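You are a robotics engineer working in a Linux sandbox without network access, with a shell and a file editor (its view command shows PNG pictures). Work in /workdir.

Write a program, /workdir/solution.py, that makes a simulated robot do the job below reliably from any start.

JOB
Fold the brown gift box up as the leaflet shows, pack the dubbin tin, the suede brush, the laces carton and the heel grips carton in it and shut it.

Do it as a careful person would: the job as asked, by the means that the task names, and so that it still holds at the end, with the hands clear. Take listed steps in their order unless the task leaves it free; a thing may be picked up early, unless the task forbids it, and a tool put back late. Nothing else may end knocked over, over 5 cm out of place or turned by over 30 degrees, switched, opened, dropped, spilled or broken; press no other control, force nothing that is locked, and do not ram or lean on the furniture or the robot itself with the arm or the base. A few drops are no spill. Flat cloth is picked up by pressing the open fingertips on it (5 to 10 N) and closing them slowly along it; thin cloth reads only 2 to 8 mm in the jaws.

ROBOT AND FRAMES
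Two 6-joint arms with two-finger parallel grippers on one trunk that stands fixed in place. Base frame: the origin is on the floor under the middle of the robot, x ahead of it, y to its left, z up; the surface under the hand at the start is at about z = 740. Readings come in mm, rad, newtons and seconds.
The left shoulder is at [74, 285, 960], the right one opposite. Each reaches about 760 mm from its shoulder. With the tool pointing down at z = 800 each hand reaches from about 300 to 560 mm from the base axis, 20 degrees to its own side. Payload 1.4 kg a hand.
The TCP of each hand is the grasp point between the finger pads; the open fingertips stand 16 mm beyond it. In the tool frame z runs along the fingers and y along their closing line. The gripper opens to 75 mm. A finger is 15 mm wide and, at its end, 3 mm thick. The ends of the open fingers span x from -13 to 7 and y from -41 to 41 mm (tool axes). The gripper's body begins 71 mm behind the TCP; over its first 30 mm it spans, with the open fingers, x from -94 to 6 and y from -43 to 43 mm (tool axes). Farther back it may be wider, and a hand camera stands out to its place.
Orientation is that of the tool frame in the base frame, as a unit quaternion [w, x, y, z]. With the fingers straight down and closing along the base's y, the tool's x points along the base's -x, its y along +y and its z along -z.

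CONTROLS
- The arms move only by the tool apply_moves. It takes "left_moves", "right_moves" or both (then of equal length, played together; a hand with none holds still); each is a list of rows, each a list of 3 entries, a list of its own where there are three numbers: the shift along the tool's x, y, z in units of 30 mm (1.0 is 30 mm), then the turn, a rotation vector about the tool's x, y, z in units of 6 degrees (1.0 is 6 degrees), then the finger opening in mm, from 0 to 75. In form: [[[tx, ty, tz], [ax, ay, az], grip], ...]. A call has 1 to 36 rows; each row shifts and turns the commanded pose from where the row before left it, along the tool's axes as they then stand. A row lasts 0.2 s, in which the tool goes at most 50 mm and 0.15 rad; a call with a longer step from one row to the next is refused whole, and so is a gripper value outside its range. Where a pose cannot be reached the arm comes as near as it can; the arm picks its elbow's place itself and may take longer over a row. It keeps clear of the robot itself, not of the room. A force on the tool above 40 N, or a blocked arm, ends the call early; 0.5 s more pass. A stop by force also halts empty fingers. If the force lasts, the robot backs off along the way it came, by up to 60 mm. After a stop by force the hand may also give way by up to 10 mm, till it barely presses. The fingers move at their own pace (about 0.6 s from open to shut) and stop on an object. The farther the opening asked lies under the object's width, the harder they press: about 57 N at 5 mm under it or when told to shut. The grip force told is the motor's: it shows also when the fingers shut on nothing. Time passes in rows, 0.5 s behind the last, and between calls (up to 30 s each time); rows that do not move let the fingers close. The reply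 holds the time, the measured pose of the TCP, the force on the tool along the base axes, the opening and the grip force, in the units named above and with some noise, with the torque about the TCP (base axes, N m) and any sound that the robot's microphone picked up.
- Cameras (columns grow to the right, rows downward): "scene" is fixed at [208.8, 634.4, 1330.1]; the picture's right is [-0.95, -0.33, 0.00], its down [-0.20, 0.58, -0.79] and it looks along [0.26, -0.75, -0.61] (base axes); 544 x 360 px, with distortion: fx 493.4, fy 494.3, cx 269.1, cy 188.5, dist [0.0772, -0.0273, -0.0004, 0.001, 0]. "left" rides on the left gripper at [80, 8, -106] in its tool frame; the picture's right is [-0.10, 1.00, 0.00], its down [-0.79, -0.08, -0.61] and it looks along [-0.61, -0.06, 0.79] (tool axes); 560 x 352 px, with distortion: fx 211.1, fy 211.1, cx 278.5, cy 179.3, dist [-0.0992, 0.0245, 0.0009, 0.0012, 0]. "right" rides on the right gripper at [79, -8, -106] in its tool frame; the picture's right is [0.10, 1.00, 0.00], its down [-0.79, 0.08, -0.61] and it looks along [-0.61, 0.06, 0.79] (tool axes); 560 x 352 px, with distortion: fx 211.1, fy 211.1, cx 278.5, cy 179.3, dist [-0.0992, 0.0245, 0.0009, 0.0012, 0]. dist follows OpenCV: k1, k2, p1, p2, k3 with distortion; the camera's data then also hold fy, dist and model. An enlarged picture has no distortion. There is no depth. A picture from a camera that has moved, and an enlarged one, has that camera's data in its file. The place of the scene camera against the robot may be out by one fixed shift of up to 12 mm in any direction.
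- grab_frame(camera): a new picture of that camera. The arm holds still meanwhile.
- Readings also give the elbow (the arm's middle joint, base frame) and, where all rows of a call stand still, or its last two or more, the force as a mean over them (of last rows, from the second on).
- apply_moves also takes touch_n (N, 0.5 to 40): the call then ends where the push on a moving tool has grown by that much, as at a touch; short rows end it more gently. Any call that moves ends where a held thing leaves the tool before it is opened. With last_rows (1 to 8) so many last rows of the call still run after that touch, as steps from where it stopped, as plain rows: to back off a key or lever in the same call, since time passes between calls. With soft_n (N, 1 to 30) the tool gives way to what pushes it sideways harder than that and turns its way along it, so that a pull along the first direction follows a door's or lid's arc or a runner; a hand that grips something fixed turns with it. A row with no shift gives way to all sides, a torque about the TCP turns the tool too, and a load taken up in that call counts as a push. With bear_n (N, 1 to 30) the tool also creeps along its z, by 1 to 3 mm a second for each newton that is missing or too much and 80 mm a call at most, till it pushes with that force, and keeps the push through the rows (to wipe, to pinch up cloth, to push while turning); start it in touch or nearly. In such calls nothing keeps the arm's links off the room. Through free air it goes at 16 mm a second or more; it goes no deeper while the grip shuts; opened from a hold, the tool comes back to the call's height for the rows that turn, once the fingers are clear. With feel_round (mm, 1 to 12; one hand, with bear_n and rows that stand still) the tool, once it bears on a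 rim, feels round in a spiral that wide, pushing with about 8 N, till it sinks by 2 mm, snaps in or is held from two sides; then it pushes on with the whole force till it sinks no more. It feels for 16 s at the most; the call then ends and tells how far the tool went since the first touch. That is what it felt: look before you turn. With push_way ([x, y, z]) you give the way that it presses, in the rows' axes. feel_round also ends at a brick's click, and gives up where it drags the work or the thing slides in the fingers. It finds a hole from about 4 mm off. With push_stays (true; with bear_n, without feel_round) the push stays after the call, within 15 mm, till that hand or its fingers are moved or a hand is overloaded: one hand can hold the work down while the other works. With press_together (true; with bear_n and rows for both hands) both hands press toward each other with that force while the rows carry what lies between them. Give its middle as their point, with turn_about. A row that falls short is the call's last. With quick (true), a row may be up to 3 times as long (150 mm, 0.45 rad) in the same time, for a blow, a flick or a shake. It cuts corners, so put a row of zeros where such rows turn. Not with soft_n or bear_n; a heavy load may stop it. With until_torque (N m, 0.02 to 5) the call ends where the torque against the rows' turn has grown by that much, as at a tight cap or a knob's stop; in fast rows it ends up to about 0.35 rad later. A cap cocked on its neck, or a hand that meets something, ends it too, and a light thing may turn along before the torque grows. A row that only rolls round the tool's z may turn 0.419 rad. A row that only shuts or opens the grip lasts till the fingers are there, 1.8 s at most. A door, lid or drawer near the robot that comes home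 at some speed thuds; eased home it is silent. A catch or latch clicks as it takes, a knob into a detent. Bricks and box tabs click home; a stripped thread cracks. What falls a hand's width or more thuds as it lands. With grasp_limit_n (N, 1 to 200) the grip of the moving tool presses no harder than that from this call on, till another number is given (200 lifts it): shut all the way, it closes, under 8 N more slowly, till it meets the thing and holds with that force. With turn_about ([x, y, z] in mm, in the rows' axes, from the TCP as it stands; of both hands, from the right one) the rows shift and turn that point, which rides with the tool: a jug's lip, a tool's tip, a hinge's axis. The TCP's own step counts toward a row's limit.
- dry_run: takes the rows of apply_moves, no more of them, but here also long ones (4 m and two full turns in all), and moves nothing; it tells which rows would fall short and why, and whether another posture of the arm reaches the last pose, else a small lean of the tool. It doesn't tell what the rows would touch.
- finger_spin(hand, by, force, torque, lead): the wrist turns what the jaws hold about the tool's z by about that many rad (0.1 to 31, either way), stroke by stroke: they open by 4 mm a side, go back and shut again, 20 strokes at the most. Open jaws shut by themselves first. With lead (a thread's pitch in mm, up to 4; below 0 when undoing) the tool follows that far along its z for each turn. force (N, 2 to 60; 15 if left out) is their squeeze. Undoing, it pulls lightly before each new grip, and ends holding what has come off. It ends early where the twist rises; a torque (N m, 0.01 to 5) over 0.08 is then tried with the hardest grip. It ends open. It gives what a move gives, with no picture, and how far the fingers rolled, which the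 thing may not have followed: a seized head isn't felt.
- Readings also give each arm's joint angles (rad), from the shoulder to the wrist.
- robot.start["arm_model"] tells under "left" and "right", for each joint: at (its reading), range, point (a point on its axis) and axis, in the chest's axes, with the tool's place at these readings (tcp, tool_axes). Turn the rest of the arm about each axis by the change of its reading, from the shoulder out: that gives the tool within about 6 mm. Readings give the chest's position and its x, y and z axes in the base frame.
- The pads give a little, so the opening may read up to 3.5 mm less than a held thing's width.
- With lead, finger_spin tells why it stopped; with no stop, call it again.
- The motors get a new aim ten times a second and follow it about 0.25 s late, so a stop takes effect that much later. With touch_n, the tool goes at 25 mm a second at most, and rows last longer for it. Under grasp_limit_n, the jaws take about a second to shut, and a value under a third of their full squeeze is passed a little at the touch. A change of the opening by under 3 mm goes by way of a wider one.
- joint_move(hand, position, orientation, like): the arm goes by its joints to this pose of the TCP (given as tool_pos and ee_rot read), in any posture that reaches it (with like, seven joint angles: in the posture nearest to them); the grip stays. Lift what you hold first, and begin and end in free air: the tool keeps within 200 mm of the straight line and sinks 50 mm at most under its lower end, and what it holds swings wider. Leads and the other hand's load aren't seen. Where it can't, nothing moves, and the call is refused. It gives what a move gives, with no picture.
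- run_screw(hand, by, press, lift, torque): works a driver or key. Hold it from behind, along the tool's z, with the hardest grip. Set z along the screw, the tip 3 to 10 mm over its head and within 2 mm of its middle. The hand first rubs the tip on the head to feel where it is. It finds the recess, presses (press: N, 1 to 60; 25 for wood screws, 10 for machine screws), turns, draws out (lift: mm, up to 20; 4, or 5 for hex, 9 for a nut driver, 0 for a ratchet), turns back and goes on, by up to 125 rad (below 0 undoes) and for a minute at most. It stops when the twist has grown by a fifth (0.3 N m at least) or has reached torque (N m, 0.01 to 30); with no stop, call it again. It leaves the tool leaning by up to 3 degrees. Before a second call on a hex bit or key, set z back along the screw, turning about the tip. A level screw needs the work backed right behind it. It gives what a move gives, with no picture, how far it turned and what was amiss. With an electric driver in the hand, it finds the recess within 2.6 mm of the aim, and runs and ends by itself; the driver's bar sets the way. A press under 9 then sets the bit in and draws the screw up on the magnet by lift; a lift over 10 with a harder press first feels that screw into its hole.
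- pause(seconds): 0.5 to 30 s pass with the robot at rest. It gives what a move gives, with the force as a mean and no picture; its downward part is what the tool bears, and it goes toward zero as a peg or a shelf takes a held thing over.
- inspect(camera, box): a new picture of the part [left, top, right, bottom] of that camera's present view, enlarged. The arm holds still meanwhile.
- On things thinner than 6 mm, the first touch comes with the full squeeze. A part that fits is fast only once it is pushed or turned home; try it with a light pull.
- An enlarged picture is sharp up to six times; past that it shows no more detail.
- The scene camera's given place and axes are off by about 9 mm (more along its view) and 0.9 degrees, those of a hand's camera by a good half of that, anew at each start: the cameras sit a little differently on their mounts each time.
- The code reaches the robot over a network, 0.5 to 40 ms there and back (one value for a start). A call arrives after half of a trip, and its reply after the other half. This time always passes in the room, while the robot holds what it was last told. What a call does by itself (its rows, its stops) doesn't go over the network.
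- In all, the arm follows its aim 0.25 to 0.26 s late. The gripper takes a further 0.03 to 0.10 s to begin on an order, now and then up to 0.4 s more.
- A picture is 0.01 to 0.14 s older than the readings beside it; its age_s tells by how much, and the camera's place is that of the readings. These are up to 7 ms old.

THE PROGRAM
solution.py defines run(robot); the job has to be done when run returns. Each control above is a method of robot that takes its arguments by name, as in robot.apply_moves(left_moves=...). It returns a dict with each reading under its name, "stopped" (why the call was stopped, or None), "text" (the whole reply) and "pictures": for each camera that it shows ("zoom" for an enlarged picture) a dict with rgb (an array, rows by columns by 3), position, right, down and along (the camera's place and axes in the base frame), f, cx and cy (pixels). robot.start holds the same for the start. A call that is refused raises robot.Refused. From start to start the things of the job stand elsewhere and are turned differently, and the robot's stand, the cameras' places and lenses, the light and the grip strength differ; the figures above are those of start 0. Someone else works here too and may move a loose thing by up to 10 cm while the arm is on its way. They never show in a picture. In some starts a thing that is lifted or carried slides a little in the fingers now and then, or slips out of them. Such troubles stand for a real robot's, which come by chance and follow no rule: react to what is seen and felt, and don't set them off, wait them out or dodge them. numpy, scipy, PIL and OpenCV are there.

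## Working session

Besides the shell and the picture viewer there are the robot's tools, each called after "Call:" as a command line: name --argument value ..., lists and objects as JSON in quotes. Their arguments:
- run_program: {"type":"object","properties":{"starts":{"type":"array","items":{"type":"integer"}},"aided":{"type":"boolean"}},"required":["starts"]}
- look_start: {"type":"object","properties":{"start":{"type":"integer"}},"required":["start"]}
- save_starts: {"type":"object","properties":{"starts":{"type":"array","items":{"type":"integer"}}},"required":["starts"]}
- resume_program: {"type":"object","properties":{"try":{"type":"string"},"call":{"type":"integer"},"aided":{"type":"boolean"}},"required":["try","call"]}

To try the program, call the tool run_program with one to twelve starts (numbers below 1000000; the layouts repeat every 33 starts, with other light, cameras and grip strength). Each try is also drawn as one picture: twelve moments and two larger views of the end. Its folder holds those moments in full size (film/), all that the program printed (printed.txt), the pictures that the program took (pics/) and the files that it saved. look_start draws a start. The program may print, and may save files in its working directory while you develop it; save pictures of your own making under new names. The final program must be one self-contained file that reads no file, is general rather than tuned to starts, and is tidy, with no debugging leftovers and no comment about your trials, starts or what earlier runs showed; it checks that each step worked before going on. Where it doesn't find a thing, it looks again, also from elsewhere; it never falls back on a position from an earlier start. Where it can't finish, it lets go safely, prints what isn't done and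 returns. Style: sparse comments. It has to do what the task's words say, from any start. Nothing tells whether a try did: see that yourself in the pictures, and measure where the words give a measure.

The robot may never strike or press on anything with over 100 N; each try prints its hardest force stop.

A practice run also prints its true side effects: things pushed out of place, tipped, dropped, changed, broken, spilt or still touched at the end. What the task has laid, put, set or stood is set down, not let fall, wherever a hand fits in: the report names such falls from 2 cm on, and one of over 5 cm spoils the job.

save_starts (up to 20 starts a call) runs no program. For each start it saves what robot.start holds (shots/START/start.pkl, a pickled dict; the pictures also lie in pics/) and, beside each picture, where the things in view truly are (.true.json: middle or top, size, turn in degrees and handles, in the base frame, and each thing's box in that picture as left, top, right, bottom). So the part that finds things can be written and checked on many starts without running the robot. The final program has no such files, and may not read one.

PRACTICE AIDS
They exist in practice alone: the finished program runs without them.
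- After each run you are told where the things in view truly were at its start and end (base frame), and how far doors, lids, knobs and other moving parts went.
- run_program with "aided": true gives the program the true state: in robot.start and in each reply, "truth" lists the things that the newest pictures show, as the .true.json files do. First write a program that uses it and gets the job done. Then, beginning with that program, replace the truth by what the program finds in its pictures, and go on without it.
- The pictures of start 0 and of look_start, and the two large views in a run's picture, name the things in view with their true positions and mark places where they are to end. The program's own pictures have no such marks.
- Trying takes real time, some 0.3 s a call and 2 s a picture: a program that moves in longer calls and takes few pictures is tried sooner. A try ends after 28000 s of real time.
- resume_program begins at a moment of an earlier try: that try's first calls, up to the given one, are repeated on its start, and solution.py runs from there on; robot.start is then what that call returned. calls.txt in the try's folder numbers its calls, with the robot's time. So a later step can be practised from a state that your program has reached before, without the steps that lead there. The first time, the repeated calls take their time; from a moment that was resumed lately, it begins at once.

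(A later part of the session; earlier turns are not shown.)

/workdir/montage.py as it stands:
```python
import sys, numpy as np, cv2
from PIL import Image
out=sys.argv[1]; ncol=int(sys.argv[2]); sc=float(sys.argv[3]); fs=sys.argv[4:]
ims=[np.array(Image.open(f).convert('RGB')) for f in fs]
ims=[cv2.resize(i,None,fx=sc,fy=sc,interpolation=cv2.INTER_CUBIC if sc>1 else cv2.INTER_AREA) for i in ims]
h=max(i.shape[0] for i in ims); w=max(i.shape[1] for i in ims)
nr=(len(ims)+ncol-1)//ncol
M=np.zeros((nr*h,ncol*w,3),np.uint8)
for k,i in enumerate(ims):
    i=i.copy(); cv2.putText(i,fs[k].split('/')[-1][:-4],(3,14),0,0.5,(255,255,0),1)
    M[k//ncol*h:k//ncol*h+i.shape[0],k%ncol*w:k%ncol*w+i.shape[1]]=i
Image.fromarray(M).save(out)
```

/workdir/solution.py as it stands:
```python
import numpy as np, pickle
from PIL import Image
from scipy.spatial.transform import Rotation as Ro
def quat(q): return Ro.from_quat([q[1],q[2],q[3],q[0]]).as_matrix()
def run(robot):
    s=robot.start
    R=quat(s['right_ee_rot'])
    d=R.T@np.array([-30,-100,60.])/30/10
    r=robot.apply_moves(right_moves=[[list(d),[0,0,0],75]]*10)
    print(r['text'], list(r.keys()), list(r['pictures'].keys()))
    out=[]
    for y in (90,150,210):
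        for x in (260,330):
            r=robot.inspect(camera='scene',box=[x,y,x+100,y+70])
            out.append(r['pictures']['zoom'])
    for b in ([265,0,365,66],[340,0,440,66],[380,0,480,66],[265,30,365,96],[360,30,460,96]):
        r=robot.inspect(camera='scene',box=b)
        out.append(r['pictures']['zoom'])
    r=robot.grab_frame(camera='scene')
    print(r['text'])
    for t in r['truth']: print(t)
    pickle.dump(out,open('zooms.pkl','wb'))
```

View /workdir/tmp/rect.png

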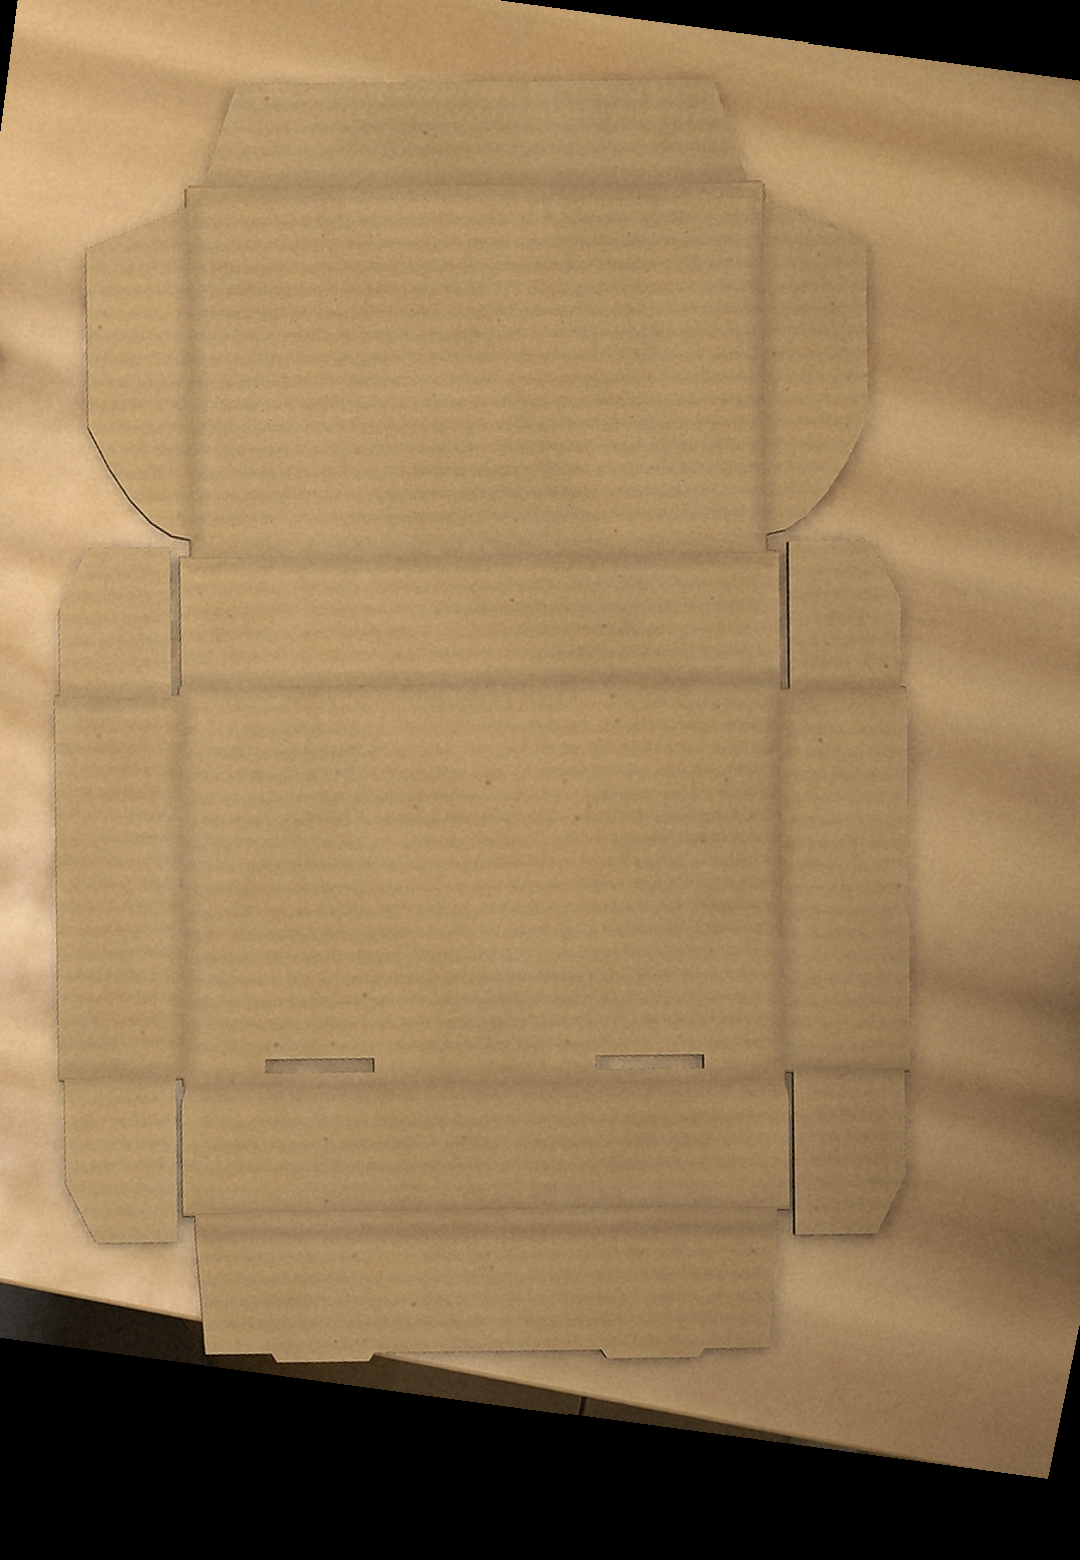

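```bash
cd /workdir; cat > tmp/geo.py <<'EOF'
import json, numpy as np, collections
A=collections.defaultdict(lambda: collections.defaultdict(list))
for s in range(33):
    T={}
    for c in ['scene','left','right']:
        for t in json.load(open(f'shots/{s}/pics/000_{c}.true.json'))['things']: T[t['name']]=t
    b=T['brown gift box']; a=np.radians(b['yaw']+90); c0=np.array(b['centre'])
    R=np.array([[np.cos(a),-np.sin(a),0],[np.sin(a),np.cos(a),0],[0,0,1]])
    for n,t in T.items():
        if n.startswith('brown'):
            for k in ('centre','pivot','top'):
                if k in t: A[n][k].append(R.T@(np.array(t[k])-c0))
            if 'handles' in t: A[n]['handle'].append(R.T@(np.array(t['handles'][0])-c0))
            if 'axis' in t: A[n]['axis'].append(R.T@np.array(t['axis']))
            if 'shut_open' in t: A[n]['so'].append(t['shut_open'])
for n in sorted(A):
    print(n,{k:np.round(np.mean(v,0),1).tolist() for k,v in A[n].items()},len(A[n]['centre']), np.round(np.std(A[n]['centre'],0),1) if A[n]['centre'] else '')
names=set()
for s in range(33):
    for c in ['scene','left','right']:
        for t in json.load(open(f'shots/{s}/pics/000_{c}.true.json'))['things']: names.add(t['name'])
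print(names)
EOF
python3 tmp/geo.py 2>/dev/null
```

```text
brown gift box {'centre': [0.0, 0.0, 0.0]} 33 [0. 0. 0.]
brown gift box back wall {'centre': [89.3, -0.1, 0.0], 'pivot': [67.5, -0.1, 0.0], 'axis': [-0.0, -1.0, 0.0], 'so': [90.0, 0.0]} 22 [0.4 0.3 0. ]
brown gift box front wall {'centre': [-89.3, -0.1, 0.0], 'pivot': [-67.6, -0.1, 0.0], 'axis': [0.0, 1.0, 0.0], 'so': [90.0, 0.0]} 29 [0.4 0.5 0. ]
brown gift box inner wall {'centre': [-138.6, -0.1, 0.0], 'pivot': [-117.4, -0.1, 0.0], 'handle': [-151.8, -0.1, 0.0], 'axis': [0.0, 1.0, 0.0], 'so': [90.0, 0.0]} 27 [0.5 0.7 0.2]
brown gift box inside {'top': [1.7, 0.0, 2.0]} 0 
brown gift box left back ear {'centre': [88.7, 123.0, 0.0], 'pivot': [64.3, 123.8, 0.0], 'handle': [106.8, 114.0, 0.0], 'axis': [-0.0, -1.0, 0.0], 'so': [90.0, 0.0]} 19 [0.8 0.6 0. ]
brown gift box left front ear {'centre': [-91.4, 122.8, 0.0], 'pivot': [-64.3, 123.6, 0.0], 'handle': [-112.4, 113.9, 0.0], 'axis': [0.0, 1.0, 0.0], 'so': [90.0, 0.0]} 25 [0.7 0.5 0. ]
brown gift box left lid wing {'centre': [176.2, 112.8, 0.0], 'pivot': [173.7, 96.7, 0.0], 'handle': [185.5, 123.7, 0.0], 'axis': [1.0, -0.0, 0.0], 'so': [90.0, 0.0]} 7 [0.8 0.8 0. ]
brown gift box left side {'centre': [-0.1, 123.2, 0.0], 'pivot': [-0.0, 101.5, 0.0], 'axis': [1.0, -0.0, 0.0], 'so': [90.0, 0.0]} 23 [0.6 0.3 0. ]
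brown gift box lid {'centre': [173.3, -0.5, 0.0], 'pivot': [110.4, -0.3, 0.0], 'axis': [-0.0, -1.0, 0.0], 'so': [90.0, 0.0]} 7 [0.5 0.8 0. ]
brown gift box lid flap {'centre': [252.6, -1.2, 0.0], 'pivot': [235.5, -0.9, 0.0], 'handle': [262.4, -1.3, 0.0], 'axis': [-0.0, -1.0, 0.0], 'so': [90.0, 0.0]} 3 [0.3 1.  0. ]
brown gift box right back ear {'centre': [88.5, -123.0, 0.0], 'pivot': [64.0, -123.9, 0.0], 'handle': [106.6, -118.8, 0.0], 'axis': [-0.0, -1.0, 0.0], 'so': [90.0, 0.0]} 24 [0.5 0.5 0. ]
brown gift box right front ear {'centre': [-91.2, -123.2, 0.0], 'pivot': [-64.1, -123.9, 0.0], 'handle': [-112.1, -118.8, 0.0], 'axis': [0.0, 1.0, 0.0], 'so': [90.0, 0.0]} 29 [0.7 0.6 0. ]
brown gift box right lid wing {'centre': [176.0, -113.2, 0.0], 'pivot': [173.4, -97.2, 0.0], 'handle': [185.6, -124.1, 0.0], 'axis': [-1.0, 0.0, 0.0], 'so': [90.0, 0.0]} 10 [0.5 0.7 0. ]
brown gift box right side {'centre': [-0.1, -123.2, 0.0], 'pivot': [-0.0, -101.5, 0.0], 'axis': [-1.0, 0.0, 0.0], 'so': [90.0, 0.0]} 29 [0.6 0.4 0. ]
brown gift box wall top {'centre': [-114.2, -0.1, 0.0], 'pivot': [-110.5, 0.1, 0.0], 'axis': [0.0, 1.0, 0.0], 'so': [90.0, 0.0]} 29 [0.5 0.6 0. ]
{'brown gift box inside', 'brown gift box right back ear', 'cushion washer', 'skate wheel', 'brown gift box inner wall', 'toe stop', 'brown gift box right side', 'brown gift box', 'suede brush', 'thumb nut', 'heel grips carton', 'brown gift box left front ear', 'brown gift box wall top', 'brown gift box right lid wing', 'laces carton', 'brown gift box right front ear', 'brown gift box lid flap', 'blue barrel cushion', 'brown gift box left side', 'dubbin tin', 'brown gift box left lid wing', 'brown gift box left back ear', 'brown gift box back wall', 'yellow cone cushion', 'brown gift box lid', 'parts board', 'brown gift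 box front wall'}
```

View /workdir/tmp/m.png

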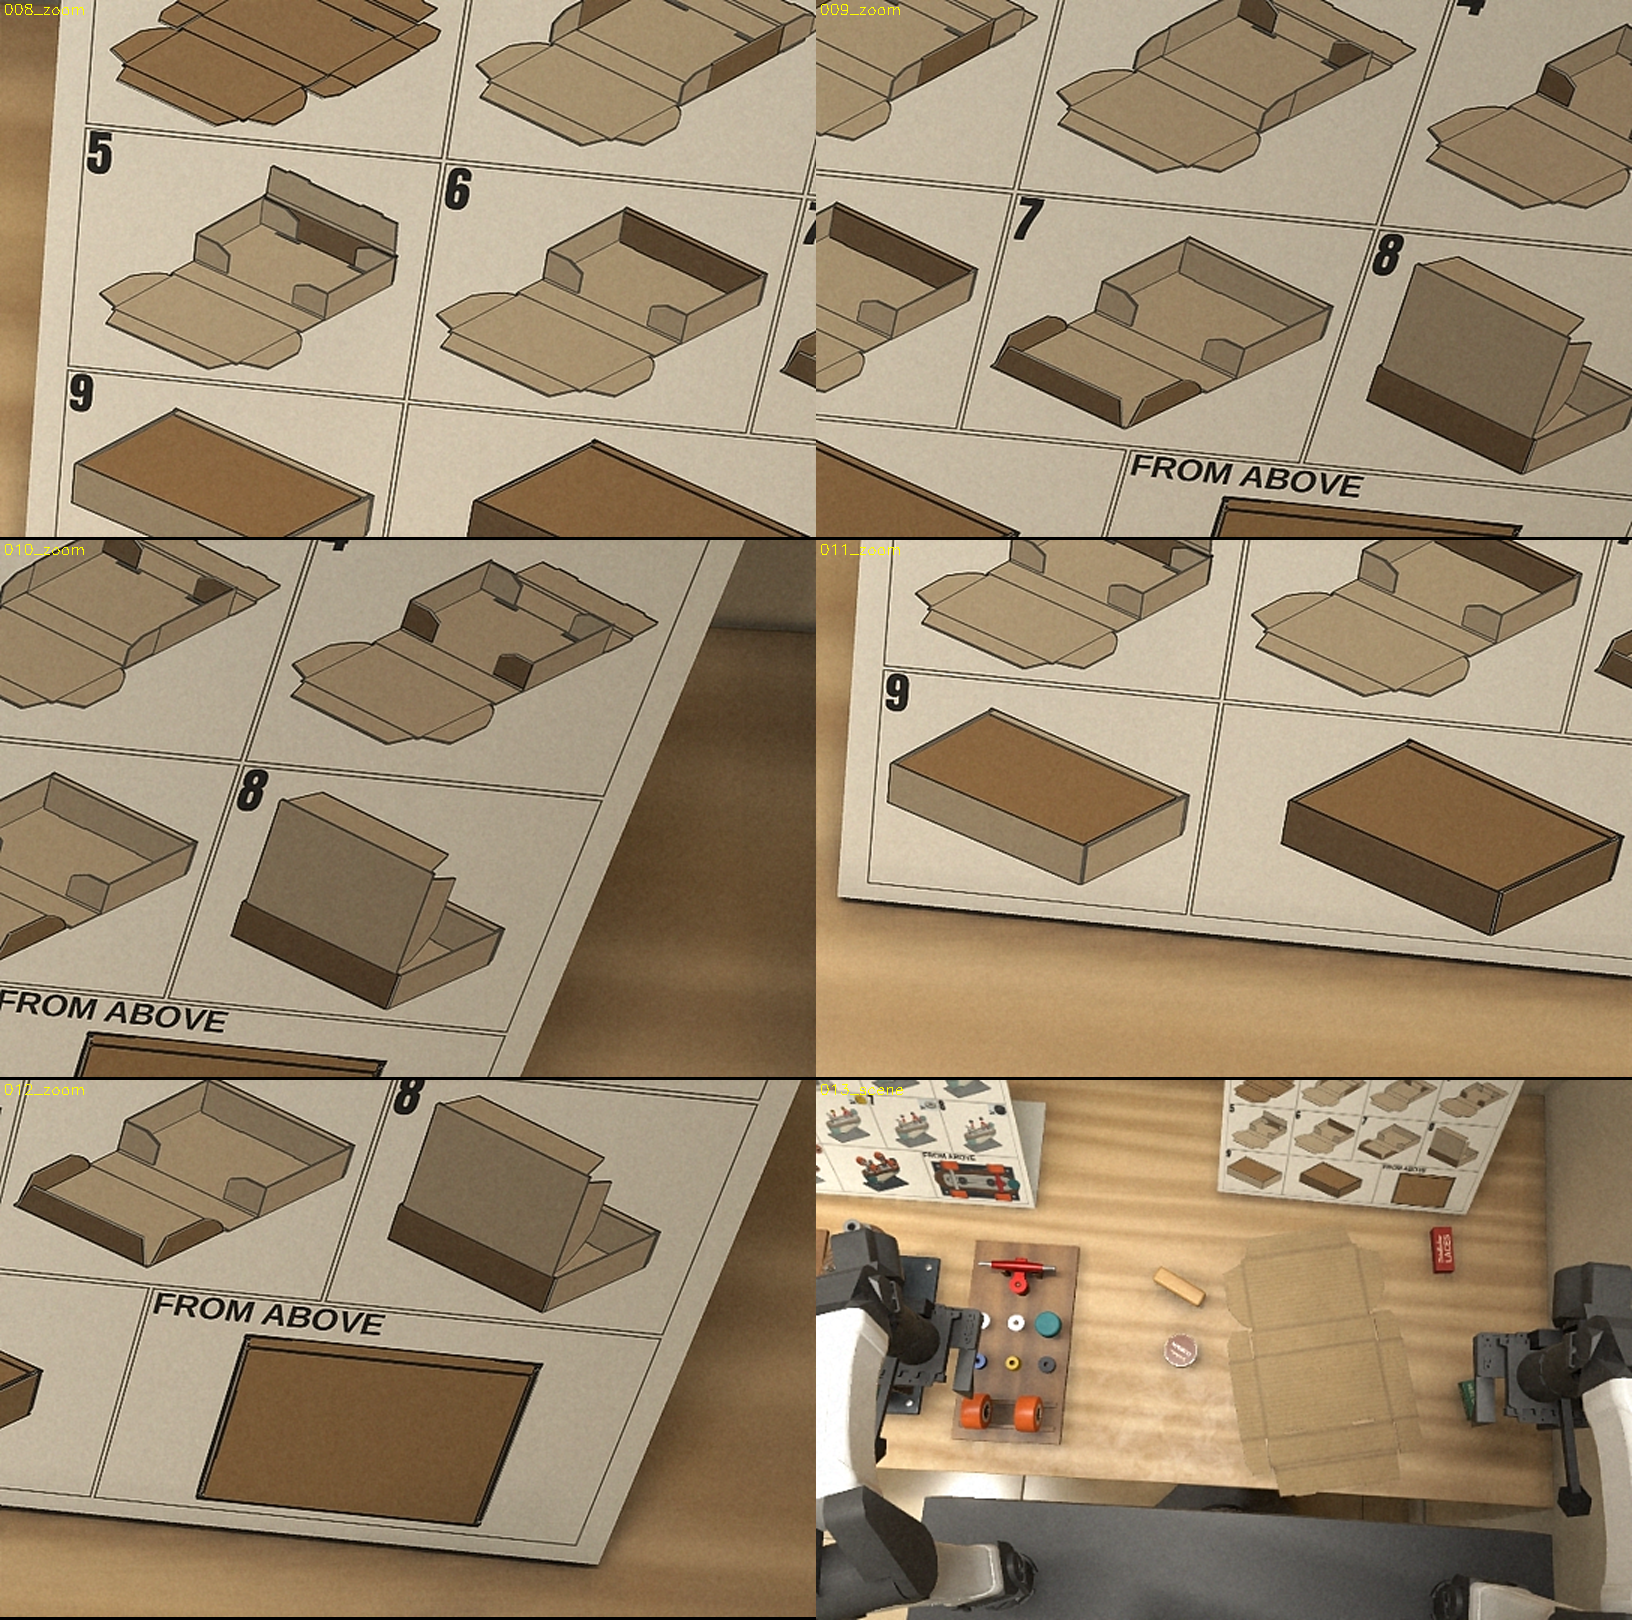

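```bash
cd /workdir; mkdir -p src; cat > tmp/kin0.py <<'EOF'
import pickle, numpy as np
from scipy.spatial.transform import Rotation as Ro
np.set_printoptions(precision=2,suppress=True,linewidth=150)
for s in (0,7,3):
  d=pickle.load(open(f'shots/{s}/start.pkl','rb'))
  print(s,d['right_tool_pos'],d['left_tool_pos'])
  for h in ('left','right'):
    m=d['arm_model'][h]
    idx=[0,1,3,4,5,6]
    P=np.array(m['point'])[idx];A=np.array(m['axis'])[idx];at=np.array(m['at'])[idx]
    A/=np.linalg.norm(A,axis=1)[:,None]
    q=np.array([0,0,np.pi/2,np.pi/2,np.pi/2,0])
    R=np.eye(3);t=np.zeros(3);PP=[];AA=[]
    for i in range(6):
        PP.append(R@P[i]+t);AA.append(R@A[i])
        Ri=Ro.from_rotvec(A[i]*(q[i]-at[i])).as_matrix()
        t=R@(P[i]-Ri@P[i])+t;R=R@Ri
    print(h);print(np.hstack([np.array(PP),np.array(AA)]));print(R@m['tcp']+t, (R@np.array(m['tool_axes']).T).ravel())
EOF
python3 tmp/kin0.py
```

```text
0 [342.4, -288.6, 994.1] [272.1, 30.8, 952.9]
left
[[ 60.   300.   -40.9    0.     0.    -1.  ]
 [ 80.02 299.96   0.    -0.     1.     0.  ]
 [ 79.96 299.94 263.99  -0.     1.    -0.  ]
 [325.04 299.99 323.99  -0.     1.     0.  ]
 [364.49 300.05 250.     1.     0.    -0.  ]
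 [324.95 300.02 214.69   0.     0.     1.  ]]
[280.99 299.95  83.73] [-1. -0. -0. -0.  1. -0.  0. -0. -1.]
right
[[  60.   -300.    -40.9     0.      0.      1.  ]
 [  80.01 -299.99    0.     -0.      1.      0.  ]
 [  79.95 -300.01  263.97   -0.      1.      0.  ]
 [ 325.02 -299.98  324.07   -0.      1.      0.  ]
 [ 364.43 -299.95  250.01   -1.     -0.     -0.  ]
 [ 324.98 -299.99  214.76    0.      0.     -1.  ]]
[ 281.04 -300.     83.7 ] [-1. -0.  0. -0.  1.  0. -0.  0. -1.]
7 [326.6, -221.0, 950.6] [300.6, 398.7, 946.7]
left
[[ 60.   300.   -40.9    0.     0.    -1.  ]
 [ 79.95 299.95   0.     0.     1.     0.  ]
 [ 79.97 299.99 263.97   0.     1.     0.  ]
 [325.   299.94 323.98   0.     1.     0.  ]
 [364.49 300.01 250.     1.     0.    -0.  ]
 [325.05 300.04 214.67   0.     0.     1.  ]]
[281.07 300.02  83.64] [-1. -0. -0. -0.  1. -0.  0. -0. -1.]
right
[[  60.   -300.    -40.9     0.      0.      1.  ]
 [  80.01 -299.97    0.      0.      1.      0.  ]
 [  79.99 -299.93  263.97    0.      1.      0.  ]
 [ 324.95 -300.    324.07    0.      1.      0.  ]
 [ 364.43 -300.    250.04   -1.      0.     -0.  ]
 [ 325.01 -300.01  214.76    0.     -0.     -1.  ]]
[ 281.03 -299.99   83.72] [-1.  0.  0.  0.  1. -0. -0. -0. -1.]
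3 [360.1, -256.0, 950.6] [300.7, 393.2, 949.5]
left
[[ 60.   300.   -40.9    0.     0.    -1.  ]
 [ 79.99 300.01   0.     0.     1.     0.  ]
 [ 80.   300.   264.01   0.     1.    -0.  ]
 [325.07 299.96 324.     0.     1.    -0.  ]
 [364.53 300.01 250.01   1.    -0.     0.  ]
 [325.07 300.   214.78  -0.     0.     1.  ]]
[281.06 299.94  83.73] [-1.  0.  0. -0.  1. -0. -0. -0. -1.]
right
[[  60.   -300.    -40.9     0.      0.      1.  ]
 [  79.96 -299.93    0.      0.      1.      0.  ]
 [  79.98 -299.99  263.95    0.      1.      0.  ]
 [ 324.96 -299.97  324.01    0.      1.      0.  ]
 [ 364.54 -300.    250.05   -1.      0.      0.  ]
 [ 324.94 -300.01  214.71   -0.     -0.     -1.  ]]
[ 281.03 -299.97   83.7 ] [-1.  0. -0.  0.  1. -0.  0. -0. -1.]
```

```bash
cd /workdir; cat > src/kin.py <<'EOF'
import math

import cv2
import numpy as np
from scipy import ndimage
from scipy.optimize import least_squares
from scipy.spatial.transform import Rotation

# ---------------------------------------------------------------- geometry

EX, EY, EZ = np.eye(3)
DOWN = np.diag([-1.0, 1.0, -1.0])
HANDS = ("left", "right")
SIDE = {"left": 1, "right": -1}


def vec(*a):
    return np.array(a, float)


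def unit(v):
    return np.asarray(v, float) / np.linalg.norm(v)


def rotv(v):
    return cv2.Rodrigues(np.asarray(v, float))[0]


def logr(R):
    return Rotation.from_matrix(R).as_rotvec()


def rot(axis, deg):
    return rotv(unit(axis) * math.radians(deg))


def pose(R=None, p=None):
    T = np.eye(4)
    if R is not None:
        T[:3, :3] = R
    if p is not None:
        T[:3, 3] = p
    return T


def inv(T):
    return pose(T[:3, :3].T, -T[:3, :3].T @ T[:3, 3])


def move_pts(T, P):
    return np.asarray(P, float) @ T[:3, :3].T + T[:3, 3]


def about(point, axis, deg):
    R = rot(axis, deg)
    return pose(R, np.asarray(point, float) - R @ point)


def blend(A, B, t):
    return pose(A[:3, :3] @ rotv(t * logr(A[:3, :3].T @ B[:3, :3])), A[:3, 3] + t * (B[:3, 3] - A[:3, 3]))


def gap(A, B):
    return np.linalg.norm(A[:3, 3] - B[:3, 3]), math.degrees(np.linalg.norm(logr(A[:3, :3].T @ B[:3, :3])))


def wrap(deg):
    return (deg + 180) % 360 - 180


def heading(v):
    return math.degrees(math.atan2(v[1], v[0]))


# ---------------------------------------------------------------- arm model

LOW = vec(-2.583, -1.535, 0.035, -1.535, 0.035, -2.059)
HIGH = vec(2.583, 2.059, 3.054, 1.535, 3.106, 2.059)
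UPPER, FORE, FORE_BEND = 264.0, math.hypot(245, 60), math.atan2(60, 245)


def arm_frames(hand, q):
    """Frames of the six links and of the tool; at home they all have the base's axes."""
    s = SIDE[hand]
    axes = (-s * EZ, EY, EY, EY, s * EX, s * EZ)
    steps = ((60, 300 * s, 960), (20, 0, 0), (0, 0, 264), (245, 0, 60), (0, 0, -74), (0, 0, 0))
    home = (0, 0, math.pi / 2, math.pi / 2, math.pi / 2, 0)
    T, out = np.eye(4), []
    for axis, step, a, a0 in zip(axes, steps, q, home):
        T = T @ pose(rotv(axis * (a - a0)), step)
        out.append(T)
    return out + [T @ pose(DOWN, (-44, 0, -166.3))]


def joints_for(hand, T):
    """Joint angles for a tool pose, and the least room to a limit (rad; below 0 if out of reach)."""
    s = SIDE[hand]
    x, z = T[:3, 0], T[:3, 2]
    w = T[:3, 3] - 44 * x - 166.3 * z - vec(60, 300 * s, 960)
    yaw = math.atan2(w[1], w[0])
    out, n = vec(math.cos(yaw), math.sin(yaw), 0), vec(-math.sin(yaw), math.cos(yaw), 0)
    pitch = math.atan2(-z @ out, -z[2])
    r, h = w @ out - 20 + 74 * math.sin(pitch), w[2] + 74 * math.cos(pitch)
    c = (r * r + h * h - UPPER ** 2 - FORE ** 2) / (2 * UPPER * FORE)
    bend = math.acos(min(max(c, -1), 1))
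    q2 = math.pi / 2 - math.atan2(h, r) - math.atan2(FORE * math.sin(bend), UPPER + FORE * math.cos(bend))
    q3 = bend + FORE_BEND
    lean = math.asin(min(max(z @ n, -1), 1))
    local = (rotv(EZ * yaw) @ rotv(EY * pitch) @ rotv(EX * lean)).T @ -x
    q = vec(-s * yaw, q2, q3, pitch - q2 - q3 + math.pi, math.pi / 2 + s * lean, s * math.atan2(local[1], local[0]))
    return q, min((q - LOW).min(), (HIGH - q).min(), (0.97 - c) * 3)
EOF
cat > tmp/kt.py <<'EOF'
import sys; sys.path.insert(0,'src')
from kin import *
import pickle
np.set_printoptions(precision=3,suppress=True)
for s in (0,1,3):
    d=pickle.load(open(f'shots/{s}/start.pkl','rb'))
    for h in HANDS:
        q=np.array(d[h+'_joint angles'])[[0,1,3,4,5,6]]
        T=arm_frames(h,q)[-1]; print(T[:3,3],d[h+'_tool_pos'],q,joints_for(h,T))
rng=np.random.default_rng(0)
for i in range(1000):
    h=HANDS[i%2]; q=rng.uniform([-1,0,.6,-1,.5,-2],[1,1,2,1.4,2.6,2])
    q2,_=joints_for(h,arm_frames(h,q)[-1])
    if abs(q2-q).max()>1e-6: print(q,q2)
EOF
python3 tmp/kt.py | head -20
cat > tmp/t1.py <<'EOF'
import os, pickle
def rd(r,h):
    q=r[h+'_ee_rot']; return pose(Rotation.from_quat([q[1],q[2],q[3],q[0]]).as_matrix(),r[h+'_tool_pos'])
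def rows(A,B,g,n):
    out=[];P=A
    for i in range(n):
        Q=blend(A,B,(i+1)/n); D=inv(P)@Q
        out.append([list(D[:3,3]/30),list(np.degrees(logr(D[:3,:3]))/6),g]);P=Q
    return out
def run(robot):
    np.set_printoptions(precision=1,suppress=True,linewidth=150)
    print(os.getcwd(), os.path.exists('/workdir/src/kin.py'))
    r=robot.start; C=rd(r,'right')
    def go(B,g=75,n=10,**kw):
        nonlocal C,r
        r=robot.apply_moves(right_moves=rows(C,B,g,n),**kw); C=B
        M=rd(r,'right'); print(r['clock'],B[:3,3],M[:3,3]-B[:3,3],np.degrees(logr(M[:3,:3]@B[:3,:3].T)),r['right_ft_force'],r['stopped'])
    A=pose(DOWN,(400,-150,850))
    go(A);go(A,n=3);go(A,n=3)
    for d in ((0,0,30),(0,0,-30),(30,0,0),(-30,0,0),(0,30,0),(0,-30,0),(0,0,3),(0,0,-3),(3,0,0),(-3,0,0)):
        go(pose(DOWN,A[:3,3]+d),n=4);go(A,n=4)
    print(r['text'])
    Z=[]
    def snap():
        p=robot.start['pictures']['scene']; d=rd(r,'right')[:3,3]+vec(0,0,70)-p['position']
        x=d@p['right']/(d@p['along'])*p['f']+p['cx'];y=d@p['down']/(d@p['along'])*p['f']+p['cy']
        z=robot.inspect(camera='scene',box=[max(0,x-110),max(0,y-75),x+110,max(0,y-75)+150])
        Z.append((z['pictures']['zoom'],rd(r,'right'),r['right_gripper_width']))
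    for yaw,tilt,g in ((0,0,75),(0,0,0),(90,0,0),(90,0,75),(-90,0,75),(-90,0,0),(0,40,0),(0,-40,75)):
        go(pose(rot(EX,tilt)@rot(EZ,yaw)@DOWN,(380,-50,850)),g,n=25); snap()
    pickle.dump(Z,open('z.pkl','wb'))
EOF
cat src/kin.py tmp/t1.py > solution.py; python3 - <<'EOF'
import pickle
for s in range(33):
    d=pickle.load(open(f'/workdir/shots/{s}/start.pkl','rb')); print(s,d['left_tool_pos'],d['right_tool_pos'], round(d['pictures']['scene']['f']),round(d['pictures']['left']['f']),round(d['pictures']['right']['f']),end=' | ')
EOF
```

```text
[272.067  30.981 952.82 ] [272.1, 30.8, 952.9] [0.815 0.379 1.478 1.276 1.58  0.805] (array([0.815, 0.379, 1.478, 1.276, 1.58 , 0.805]), np.float64(0.25899999999999945))
[ 342.419 -288.506  994.088] [342.4, -288.6, 994.1] [0.03  0.208 1.539 1.393 1.559 0.024] (array([0.03 , 0.208, 1.539, 1.393, 1.559, 0.024]), np.float64(0.14199999999999946))
[272.901   7.679 953.489] [272.8, 7.3, 953.6] [0.853 0.452 1.372 1.309 1.576 0.84 ] (array([0.853, 0.452, 1.372, 1.309, 1.576, 0.84 ]), np.float64(0.2259999999999993))
[ 299.379 -257.322 1002.839] [299.3, -257.3, 1002.9] [0.147 0.054 1.679 1.405 1.566 0.145] (array([0.147, 0.054, 1.679, 1.405, 1.566, 0.145]), np.float64(0.13000000000000034))
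[301.185 393.081 949.817] [300.7, 393.2, 949.5] [-0.314  0.127  1.813  1.216  1.576 -0.304] (array([-0.314,  0.127,  1.813,  1.216,  1.576, -0.304]), np.float64(0.3189999999999993))
[ 360.319 -256.027  950.503] [360.1, -256.0, 950.6] [0.122 0.29  1.609 1.241 1.559 0.117] (array([0.122, 0.29 , 1.609, 1.241, 1.559, 0.117]), np.float64(0.2939999999999998))
[ 0.274  0.27   0.657 -0.96   2.208  1.651] [0.274 0.27  0.657 5.323 2.208 1.651]
[ 0.9    0.031  0.693 -0.933  1.898 -1.119] [ 0.9    0.031  0.693  5.35   1.898 -1.119]
[ 0.589  0.055  0.74  -0.913  2.305 -0.418] [ 0.589  0.055  0.74   5.371  2.305 -0.418]
0 [272.1, 30.8, 952.9] [342.4, -288.6, 994.1] 493 211 211 | 1 [272.8, 7.3, 953.6] [299.3, -257.3, 1002.9] 493 211 211 | 2 [281.1, 439.1, 991.8] [278.5, -184.2, 1011.6] 493 211 211 | 3 [300.7, 393.2, 949.5] [360.1, -256.0, 950.6] 422 211 211 | 4 [260.1, 77.8, 1014.9] [298.3, -146.0, 980.0] 474 211 211 | 5 [270.7, -4.1, 980.6] [319.3, -231.4, 950.6] 493 211 211 | 6 [320.1, 102.5, 978.7] [324.6, -223.6, 949.9] 492 211 211 | 7 [300.6, 398.7, 946.7] [326.6, -221.0, 950.6] 440 211 211 | 8 [321.1, 88.4, 950.9] [356.4, -168.0, 950.6] 470 211 211 | 9 [325.6, 84.0, 951.1] [291.6, -160.1, 986.2] 378 211 211 | 10 [358.8, 471.0, 951.5] [343.8, -194.7, 950.5] 493 211 211 | 11 [282.6, 436.0, 1013.9] [297.8, -148.7, 973.6] 493 211 211 | 12 [254.9, 92.4, 1018.7] [304.9, -131.0, 951.5] 418 211 211 | 13 [316.6, 100.4, 951.2] [324.4, -224.7, 950.4] 479 211 211 | 14 [265.3, 56.9, 953.5] [295.7, -260.0, 998.1] 493 211 211 | 15 [309.6, 123.9, 989.2] [356.2, -167.8, 950.7] 446 211 211 | 16 [322.0, 82.3, 951.4] [349.0, -294.1, 950.5] 493 211 211 | 17 [289.6, 422.1, 1009.2] [343.1, -195.6, 950.8] 395 211 211 | 18 [271.8, 38.8, 951.9] [326.7, -220.6, 950.0] 387 211 211 | 19 [303.3, 390.8, 949.7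] [329.8, -257.8, 950.9] 321 211 211 | 20 [268.6, 41.7, 1003.3] [323.5, -225.4, 950.7] 493 211 211 | 21 [272.3, 26.0, 952.4] [293.3, -264.8, 1006.9] 493 211 211 | 22 [267.9, 58.2, 951.6] [340.6, -196.5, 950.1] 363 211 211 | 23 [260.2, 76.9, 1001.0] [297.0, -149.0, 992.0] 382 211 211 | 24 [372.7, 448.3, 951.3] [344.5, -270.5, 977.5] 346 211 211 | 25 [258.6, 93.1, 1011.1] [305.5, -128.8, 952.0] 440 211 211 | 26 [271.7, 26.3, 953.5] [274.6, -284.5, 1006.1] 443 211 211 | 27 [265.9, 66.8, 974.2] [341.7, -196.5, 951.4] 424 211 211 | 28 [307.1, 124.7, 950.6] [300.7, -142.0, 1019.5] 493 211 211 | 29 [325.2, 79.6, 952.1] [287.3, -169.7, 1015.1] 493 211 211 | 30 [261.7, 75.9, 996.2] [336.5, -205.9, 950.5] 464 211 211 | 31 [270.0, -20.1, 953.1] [288.8, -300.4, 1024.0] 396 211 211 | 32 [270.4, 42.0, 951.7] [283.6, -274.0, 1004.5] 314 211 211 | 
```

Call:
run_program --starts '[10]'

```text
start 10: the program ran to its end; ended at 78 s after 39 calls; force stops 0; side effects: none; picture: runs/005_start10/film.png
truly, at the start (base frame, mm): brown gift box middle [451.0, -93.0, 741.0], turned -107.0 degrees; dubbin tin middle [588.0, 233.0, 751.0], turned -174.0 degrees; brown gift box inside top [452.0, -94.0, 743.0], turned -107.0 degrees; suede brush middle [501.0, 173.0, 753.0], turned 59.0 degrees; laces carton middle [547.0, -423.0, 749.0], turned 158.0 degrees; heel grips carton middle [504.0, -334.0, 749.0], turned -52.0 degrees; skate wheel middle [392.0, 407.0, 776.0], turned 0.0 degrees; brown gift box right front ear middle [328.0, -184.0, 741.0], turned to -0.0 degrees (shut 90.0, open 0.0); brown gift box right side middle [415.0, -211.0, 741.0], turned to 0.0 degrees (shut 90.0, open 0.0); skate wheel middle [392.0, 327.0, 776.0], turned 0.0 degrees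; blue barrel cushion middle [473.0, 422.0, 754.0], turned -90.0 degrees; brown gift box front wall middle [365.0, -67.0, 741.0], turned to -0.0 degrees (shut 90.0, open 0.0); brown gift box wall top middle [341.0, -60.0, 741.0], turned to -0.0 degrees (shut 90.0, open 0.0); yellow cone cushion middle [473.0, 367.0, 754.0], turned -90.0 degrees; brown gift box inner wall middle [318.0, -53.0, 741.0], turned to -0.0 degrees (shut 90.0, open 0.0); brown gift box right back ear middle [500.0, -236.0, 741.0], turned to 0.0 degrees (shut 90.0, open 0.0)
truly, at the end (base frame, mm): brown gift box middle [451.0, -93.0, 741.0], turned -107.0 degrees; dubbin tin middle [588.0, 233.0, 751.0], turned -174.0 degrees; brown gift box inside top [452.0, -94.0, 743.0], turned -107.0 degrees; suede brush middle [501.0, 173.0, 753.0], turned 59.0 degrees; laces carton middle [547.0, -423.0, 749.0], turned 158.0 degrees; heel grips carton middle [504.0, -334.0, 749.0], turned -52.0 degrees; brown gift box front wall middle [365.0, -67.0, 741.0], turned to -0.0 degrees (shut 90.0, open 0.0); brown gift box wall top middle [341.0, -60.0, 741.0], turned to -0.0 degrees (shut 90.0, open 0.0); brown gift box inner wall middle [318.0, -53.0, 741.0], turned to -0.0 degrees (shut 90.0, open 0.0); brown gift box left front ear middle [399.0, 51.0, 741.0], turned to -0.0 degrees (shut 90.0, open 0.0); brown gift box left side middle [487.0, 25.0, 741.0], turned to 0.0 degrees (shut 90.0, open 0.0); brown gift box right front ear middle [328.0, -184.0, 741.0], turned to -0.0 degrees (shut 90.0, open 0.0); skate wheel middle [392.0, 407.0, 776.0], turned 0.0 degrees; brown gift box right side middle [415.0, -211.0, 741.0], turned to 0.0 degrees (shut 90.0, open 0.0); brown gift box back wall middle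 [536.0, -119.0, 741.0], turned to -0.0 degrees (shut 90.0, open 0.0); brown gift box left back ear middle [571.0, -1.0, 741.0], turned to 0.0 degrees (shut 90.0, open 0.0)
truly, parts that move: brown gift box right front ear turns from 90 (shut) to 0 (open) degrees: -0 at the start, -0 to -0 on the way, -0 at the end; brown gift box right side turns from 90 (shut) to 0 (open) degrees: 0 at the start, 0 to 0 on the way, 0 at the end; brown gift box front wall turns from 90 (shut) to 0 (open) degrees: -0 at the start, -0 to -0 on the way, -0 at the end; brown gift box wall top turns from 90 (shut) to 0 (open) degrees: -0 at the start, -0 to -0 on the way, -0 at the end; brown gift box inner wall turns from 90 (shut) to 0 (open) degrees: -0 at the start, -0 to -0 on the way, -0 at the end; brown gift box right back ear turns from 90 (shut) to 0 (open) degrees: 0 at the start, 0 to 0 on the way, 0 at the end; brown gift box back wall turns from 90 (shut) to 0 (open) degrees: -0 at the start, -0 to -0 on the way, -0 at the end; brown gift box left side turns from 90 (shut) to 0 (open) degrees: 0 at the start, 0 to 0 on the way, 0 at the end
-0.3  1.6  0.2] [6.7, 2.1, -1.8] None
15.4 [ 400. -150.  850.] [-2.8  4.3  2.7] [ 0.5 -0.8 -0.3] [-7.6, -3.2, -1.4] None
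16.7 [ 400. -120.  850.] [ 0.3 -1.9  3.4] [ 0.6 -0.8  0.3] [-7.8, -4.8, 0.0] None
18.0 [ 400. -150.  850.] [-4.2  4.2 -5.7] [-0.3  1.5 -0.5] [8.6, 3.7, -0.4] None
19.3 [ 400. -180.  850.] [-3.3  3.6 -5.6] [-0.3  1.5 -0.5] [8.9, 3.4, -0.8] None
20.6 [ 400. -150.  850.] [-1.5 -3.8 -0.2] [0.2 0.  0.5] [-6.5, -4.4, -0.7] None
22.1 [ 400. -150.  853.] [-1.6 -3.2 -1.5] [0.2 0.1 0.1] [-4.2, -2.4, -1.4] None
23.4 [ 400. -150.  850.] [-1.8 -3.2  1.5] [0.2 0.1 0.1] [-3.4, -3.1, 0.1] None
24.7 [ 400. -150.  847.] [-1.6 -3.   4.3] [0.2 0.1 0.1] [-2.5, -2.0, 1.1] None
26.1 [ 400. -150.  850.] [-1.8 -3.   1.5] [0.2 0.1 0.1] [-4.0, -2.9, -0.5] None
27.4 [ 403. -150.  850.] [-1.9 -2.   3.1] [ 0.3 -0.2  0.1] [-8.5, -4.0, -0.5] None
28.7 [ 400. -150.  850.] [ 1.2 -1.8  3. ] [ 0.3 -0.5  0.1] [-1.8, -2.1, 0.8] None
30.0 [ 397. -150.  850.] [ 3.9 -1.8  2.8] [ 0.3 -0.5  0.1] [4.9, 0.1, 1.7] None
31.3 [ 400. -150.  850.] [-0.1 -1.9  2.1] [ 0.2 -0.2  0.1] [-1.6, -1.9, 0.9] None
clock: 31.3
left_tool_pos: [358.7, 471.1, 951.4]
left_ee_rot: [0.002, -0.006, 1.0, 0.007]
left_ft_force: [-0.9, 0.0, -0.2]
left_ft_torque: [0.0, -0.02, -0.01]
left_gripper_width: 74.9
left_grip_force: 0.0
left_joint angles: [-0.461, 0.424, 0.0, 1.421, 1.286, 1.581, -0.447]
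left_elbow: [175.0, 357.0, 1201.0]
right_tool_pos: [399.9, -151.9, 852.1]
right_ee_rot: [0.002, -0.001, 1.0, 0.002]
right_ft_force: [-1.6, -1.9, 0.9]
right_ft_torque: [0.06, -0.01, 0.06]
right_gripper_width: 74.9
right_grip_force: 0.1
right_joint angles: [0.367, 0.614, 0.0, 1.531, 0.991, 1.567, 0.365]
right_elbow: [221.0, -238.0, 1175.9]
right joints allow a turn about the tool's z of: [1.745, -2.443]
chest position: [-0.1, 0.2, 960.0]
chest axes: [[1.0, 0.0, 0.0], [0.0, 1.0, 0.0], [0.0, 0.0, 1.0]]
36.9 [380. -50. 850.] [ 0.4 -3.3  4. ] [ 0.7 -0.5  0.2] [-8.5, -6.8, -1.0] None
43.0 [380. -50. 850.] [ 0.5 -2.4  4.1] [ 0.7 -0.5  0.3] [-8.0, -5.2, -0.7] None
48.7 [380. -50. 850.] [-1.2 -2.9 -8.1] [-0.9  1.4 -1.6] [8.5, 5.7, -0.2] None
55.2 [380. -50. 850.] [-1.2 -3.4 -8.5] [-1.   1.5 -1.3] [-1.4, -1.3, -0.3] None
60.9 [380. -50. 850.] [-2.7 -0.7 -7.1] [-0.4  1.4  6. ] [6.9, 4.4, -0.4] None
66.8 [380. -50. 850.] [-2.9 -0.9 -6.9] [-0.5  1.3  5.3] [6.7, 4.3, -0.7] None
72.3 [380. -50. 850.] [-0.9 -0.3  0.6] [-1.  -0.3  3.3] [-9.1, -1.3, 1.2] None
77.9 [380. -50. 850.] [-0.1 -4.1  2.1] [14.1 -0.7  4.9] [-2.2, -4.3, 0.6] None
```

```bash
cd /workdir; d=$(ls -d runs/* | tail -1); cat $d/printed.txt | cut -c1-200; python3 montage.py tmp/m.png 3 1 $d/pics/*zoom.png
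```

```text
/workdir/runs/005_start10 True
2.5 [ 400. -150.  850.] [-7.6 -4.4  2.9] [-0.1  0.9  0.3] [-7.8, -3.9, -0.6] None
3.7 [ 400. -150.  850.] [-6.6 -3.7  3.1] [0.  0.7 0.1] [-7.9, -3.6, -0.4] None
4.8 [ 400. -150.  850.] [-6.5 -3.6  3.1] [0.  0.6 0.1] [-6.9, -3.9, -0.4] None
6.1 [ 400. -150.  880.] [-1.9 -1.9 -8.9] [0.  0.8 0.1] [-2.0, -2.4, -3.6] None
7.4 [ 400. -150.  850.] [ 2.3 -0.1 11. ] [ 0.5 -0.7  0.1] [0.4, -0.2, 3.1] None
8.8 [ 400. -150.  820.] [ 1.9 -0.2  9.9] [ 0.5 -0.6  0.1] [0.1, 0.3, 3.0] None
10.1 [ 400. -150.  850.] [ -4.5  -2.7 -12.2] [-0.3  1.3  0.2] [-0.8, -1.4, -2.6] None
11.4 [ 430. -150.  850.] [-2.1  4.2  2.9] [ 0.6 -0.9 -0.3] [-9.4, -2.3, -1.2] None
12.7 [ 400. -150.  850.] [-1.3 -2.9 -6. ] [-0.3  1.6  0.1] [8.6, 1.3, -0.8] None
14.0 [ 370. -150.  850.] [-1.4 -2.8 -4.8] [-0.3  1.6  0.2] [6.7, 2.1, -1.8] None
15.4 [ 400. -150.  850.] [-2.8  4.3  2.7] [ 0.5 -0.8 -0.3] [-7.6, -3.2, -1.4] None
16.7 [ 400. -120.  850.] [ 0.3 -1.9  3.4] [ 0.6 -0.8  0.3] [-7.8, -4.8, 0.0] None
18.0 [ 400. -150.  850.] [-4.2  4.2 -5.7] [-0.3  1.5 -0.5] [8.6, 3.7, -0.4] None
19.3 [ 400. -180.  850.] [-3.3  3.6 -5.6] [-0.3  1.5 -0.5] [8.9, 3.4, -0.8] None
20.6 [ 400. -150.  850.] [-1.5 -3.8 -0.2] [0.2 0.  0.5] [-6.5, -4.4, -0.7] None
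22.1 [ 400. -150.  853.] [-1.6 -3.2 -1.5] [0.2 0.1 0.1] [-4.2, -2.4, -1.4] None
23.4 [ 400. -150.  850.] [-1.8 -3.2  1.5] [0.2 0.1 0.1] [-3.4, -3.1, 0.1] None
24.7 [ 400. -150.  847.] [-1.6 -3.   4.3] [0.2 0.1 0.1] [-2.5, -2.0, 1.1] None
26.1 [ 400. -150.  850.] [-1.8 -3.   1.5] [0.2 0.1 0.1] [-4.0, -2.9, -0.5] None
27.4 [ 403. -150.  850.] [-1.9 -2.   3.1] [ 0.3 -0.2  0.1] [-8.5, -4.0, -0.5] None
28.7 [ 400. -150.  850.] [ 1.2 -1.8  3. ] [ 0.3 -0.5  0.1] [-1.8, -2.1, 0.8] None
30.0 [ 397. -150.  850.] [ 3.9 -1.8  2.8] [ 0.3 -0.5  0.1] [4.9, 0.1, 1.7] None
31.3 [ 400. -150.  850.] [-0.1 -1.9  2.1] [ 0.2 -0.2  0.1] [-1.6, -1.9, 0.9] None
clock: 31.3
left_tool_pos: [358.7, 471.1, 951.4]
left_ee_rot: [0.002, -0.006, 1.0, 0.007]
left_ft_force: [-0.9, 0.0, -0.2]
left_ft_torque: [0.0, -0.02, -0.01]
left_gripper_width: 74.9
left_grip_force: 0.0
left_joint angles: [-0.461, 0.424, 0.0, 1.421, 1.286, 1.581, -0.447]
left_elbow: [175.0, 357.0, 1201.0]
right_tool_pos: [399.9, -151.9, 852.1]
right_ee_rot: [0.002, -0.001, 1.0, 0.002]
right_ft_force: [-1.6, -1.9, 0.9]
right_ft_torque: [0.06, -0.01, 0.06]
right_gripper_width: 74.9
right_grip_force: 0.1
right_joint angles: [0.367, 0.614, 0.0, 1.531, 0.991, 1.567, 0.365]
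right_elbow: [221.0, -238.0, 1175.9]
right joints allow a turn about the tool's z of: [1.745, -2.443]
chest position: [-0.1, 0.2, 960.0]
chest axes: [[1.0, 0.0, 0.0], [0.0, 1.0, 0.0], [0.0, 0.0, 1.0]]
36.9 [380. -50. 850.] [ 0.4 -3.3  4. ] [ 0.7 -0.5  0.2] [-8.5, -6.8, -1.0] None
43.0 [380. -50. 850.] [ 0.5 -2.4  4.1] [ 0.7 -0.5  0.3] [-8.0, -5.2, -0.7] None
48.7 [380. -50. 850.] [-1.2 -2.9 -8.1] [-0.9  1.4 -1.6] [8.5, 5.7, -0.2] None
55.2 [380. -50. 850.] [-1.2 -3.4 -8.5] [-1.   1.5 -1.3] [-1.4, -1.3, -0.3] None
60.9 [380. -50. 850.] [-2.7 -0.7 -7.1] [-0.4  1.4  6. ] [6.9, 4.4, -0.4] None
66.8 [380. -50. 850.] [-2.9 -0.9 -6.9] [-0.5  1.3  5.3] [6.7, 4.3, -0.7] None
72.3 [380. -50. 850.] [-0.9 -0.3  0.6] [-1.  -0.3  3.3] [-9.1, -1.3, 1.2] None
77.9 [380. -50. 850.] [-0.1 -4.1  2.1] [14.1 -0.7  4.9] [-2.2, -4.3, 0.6] None
```

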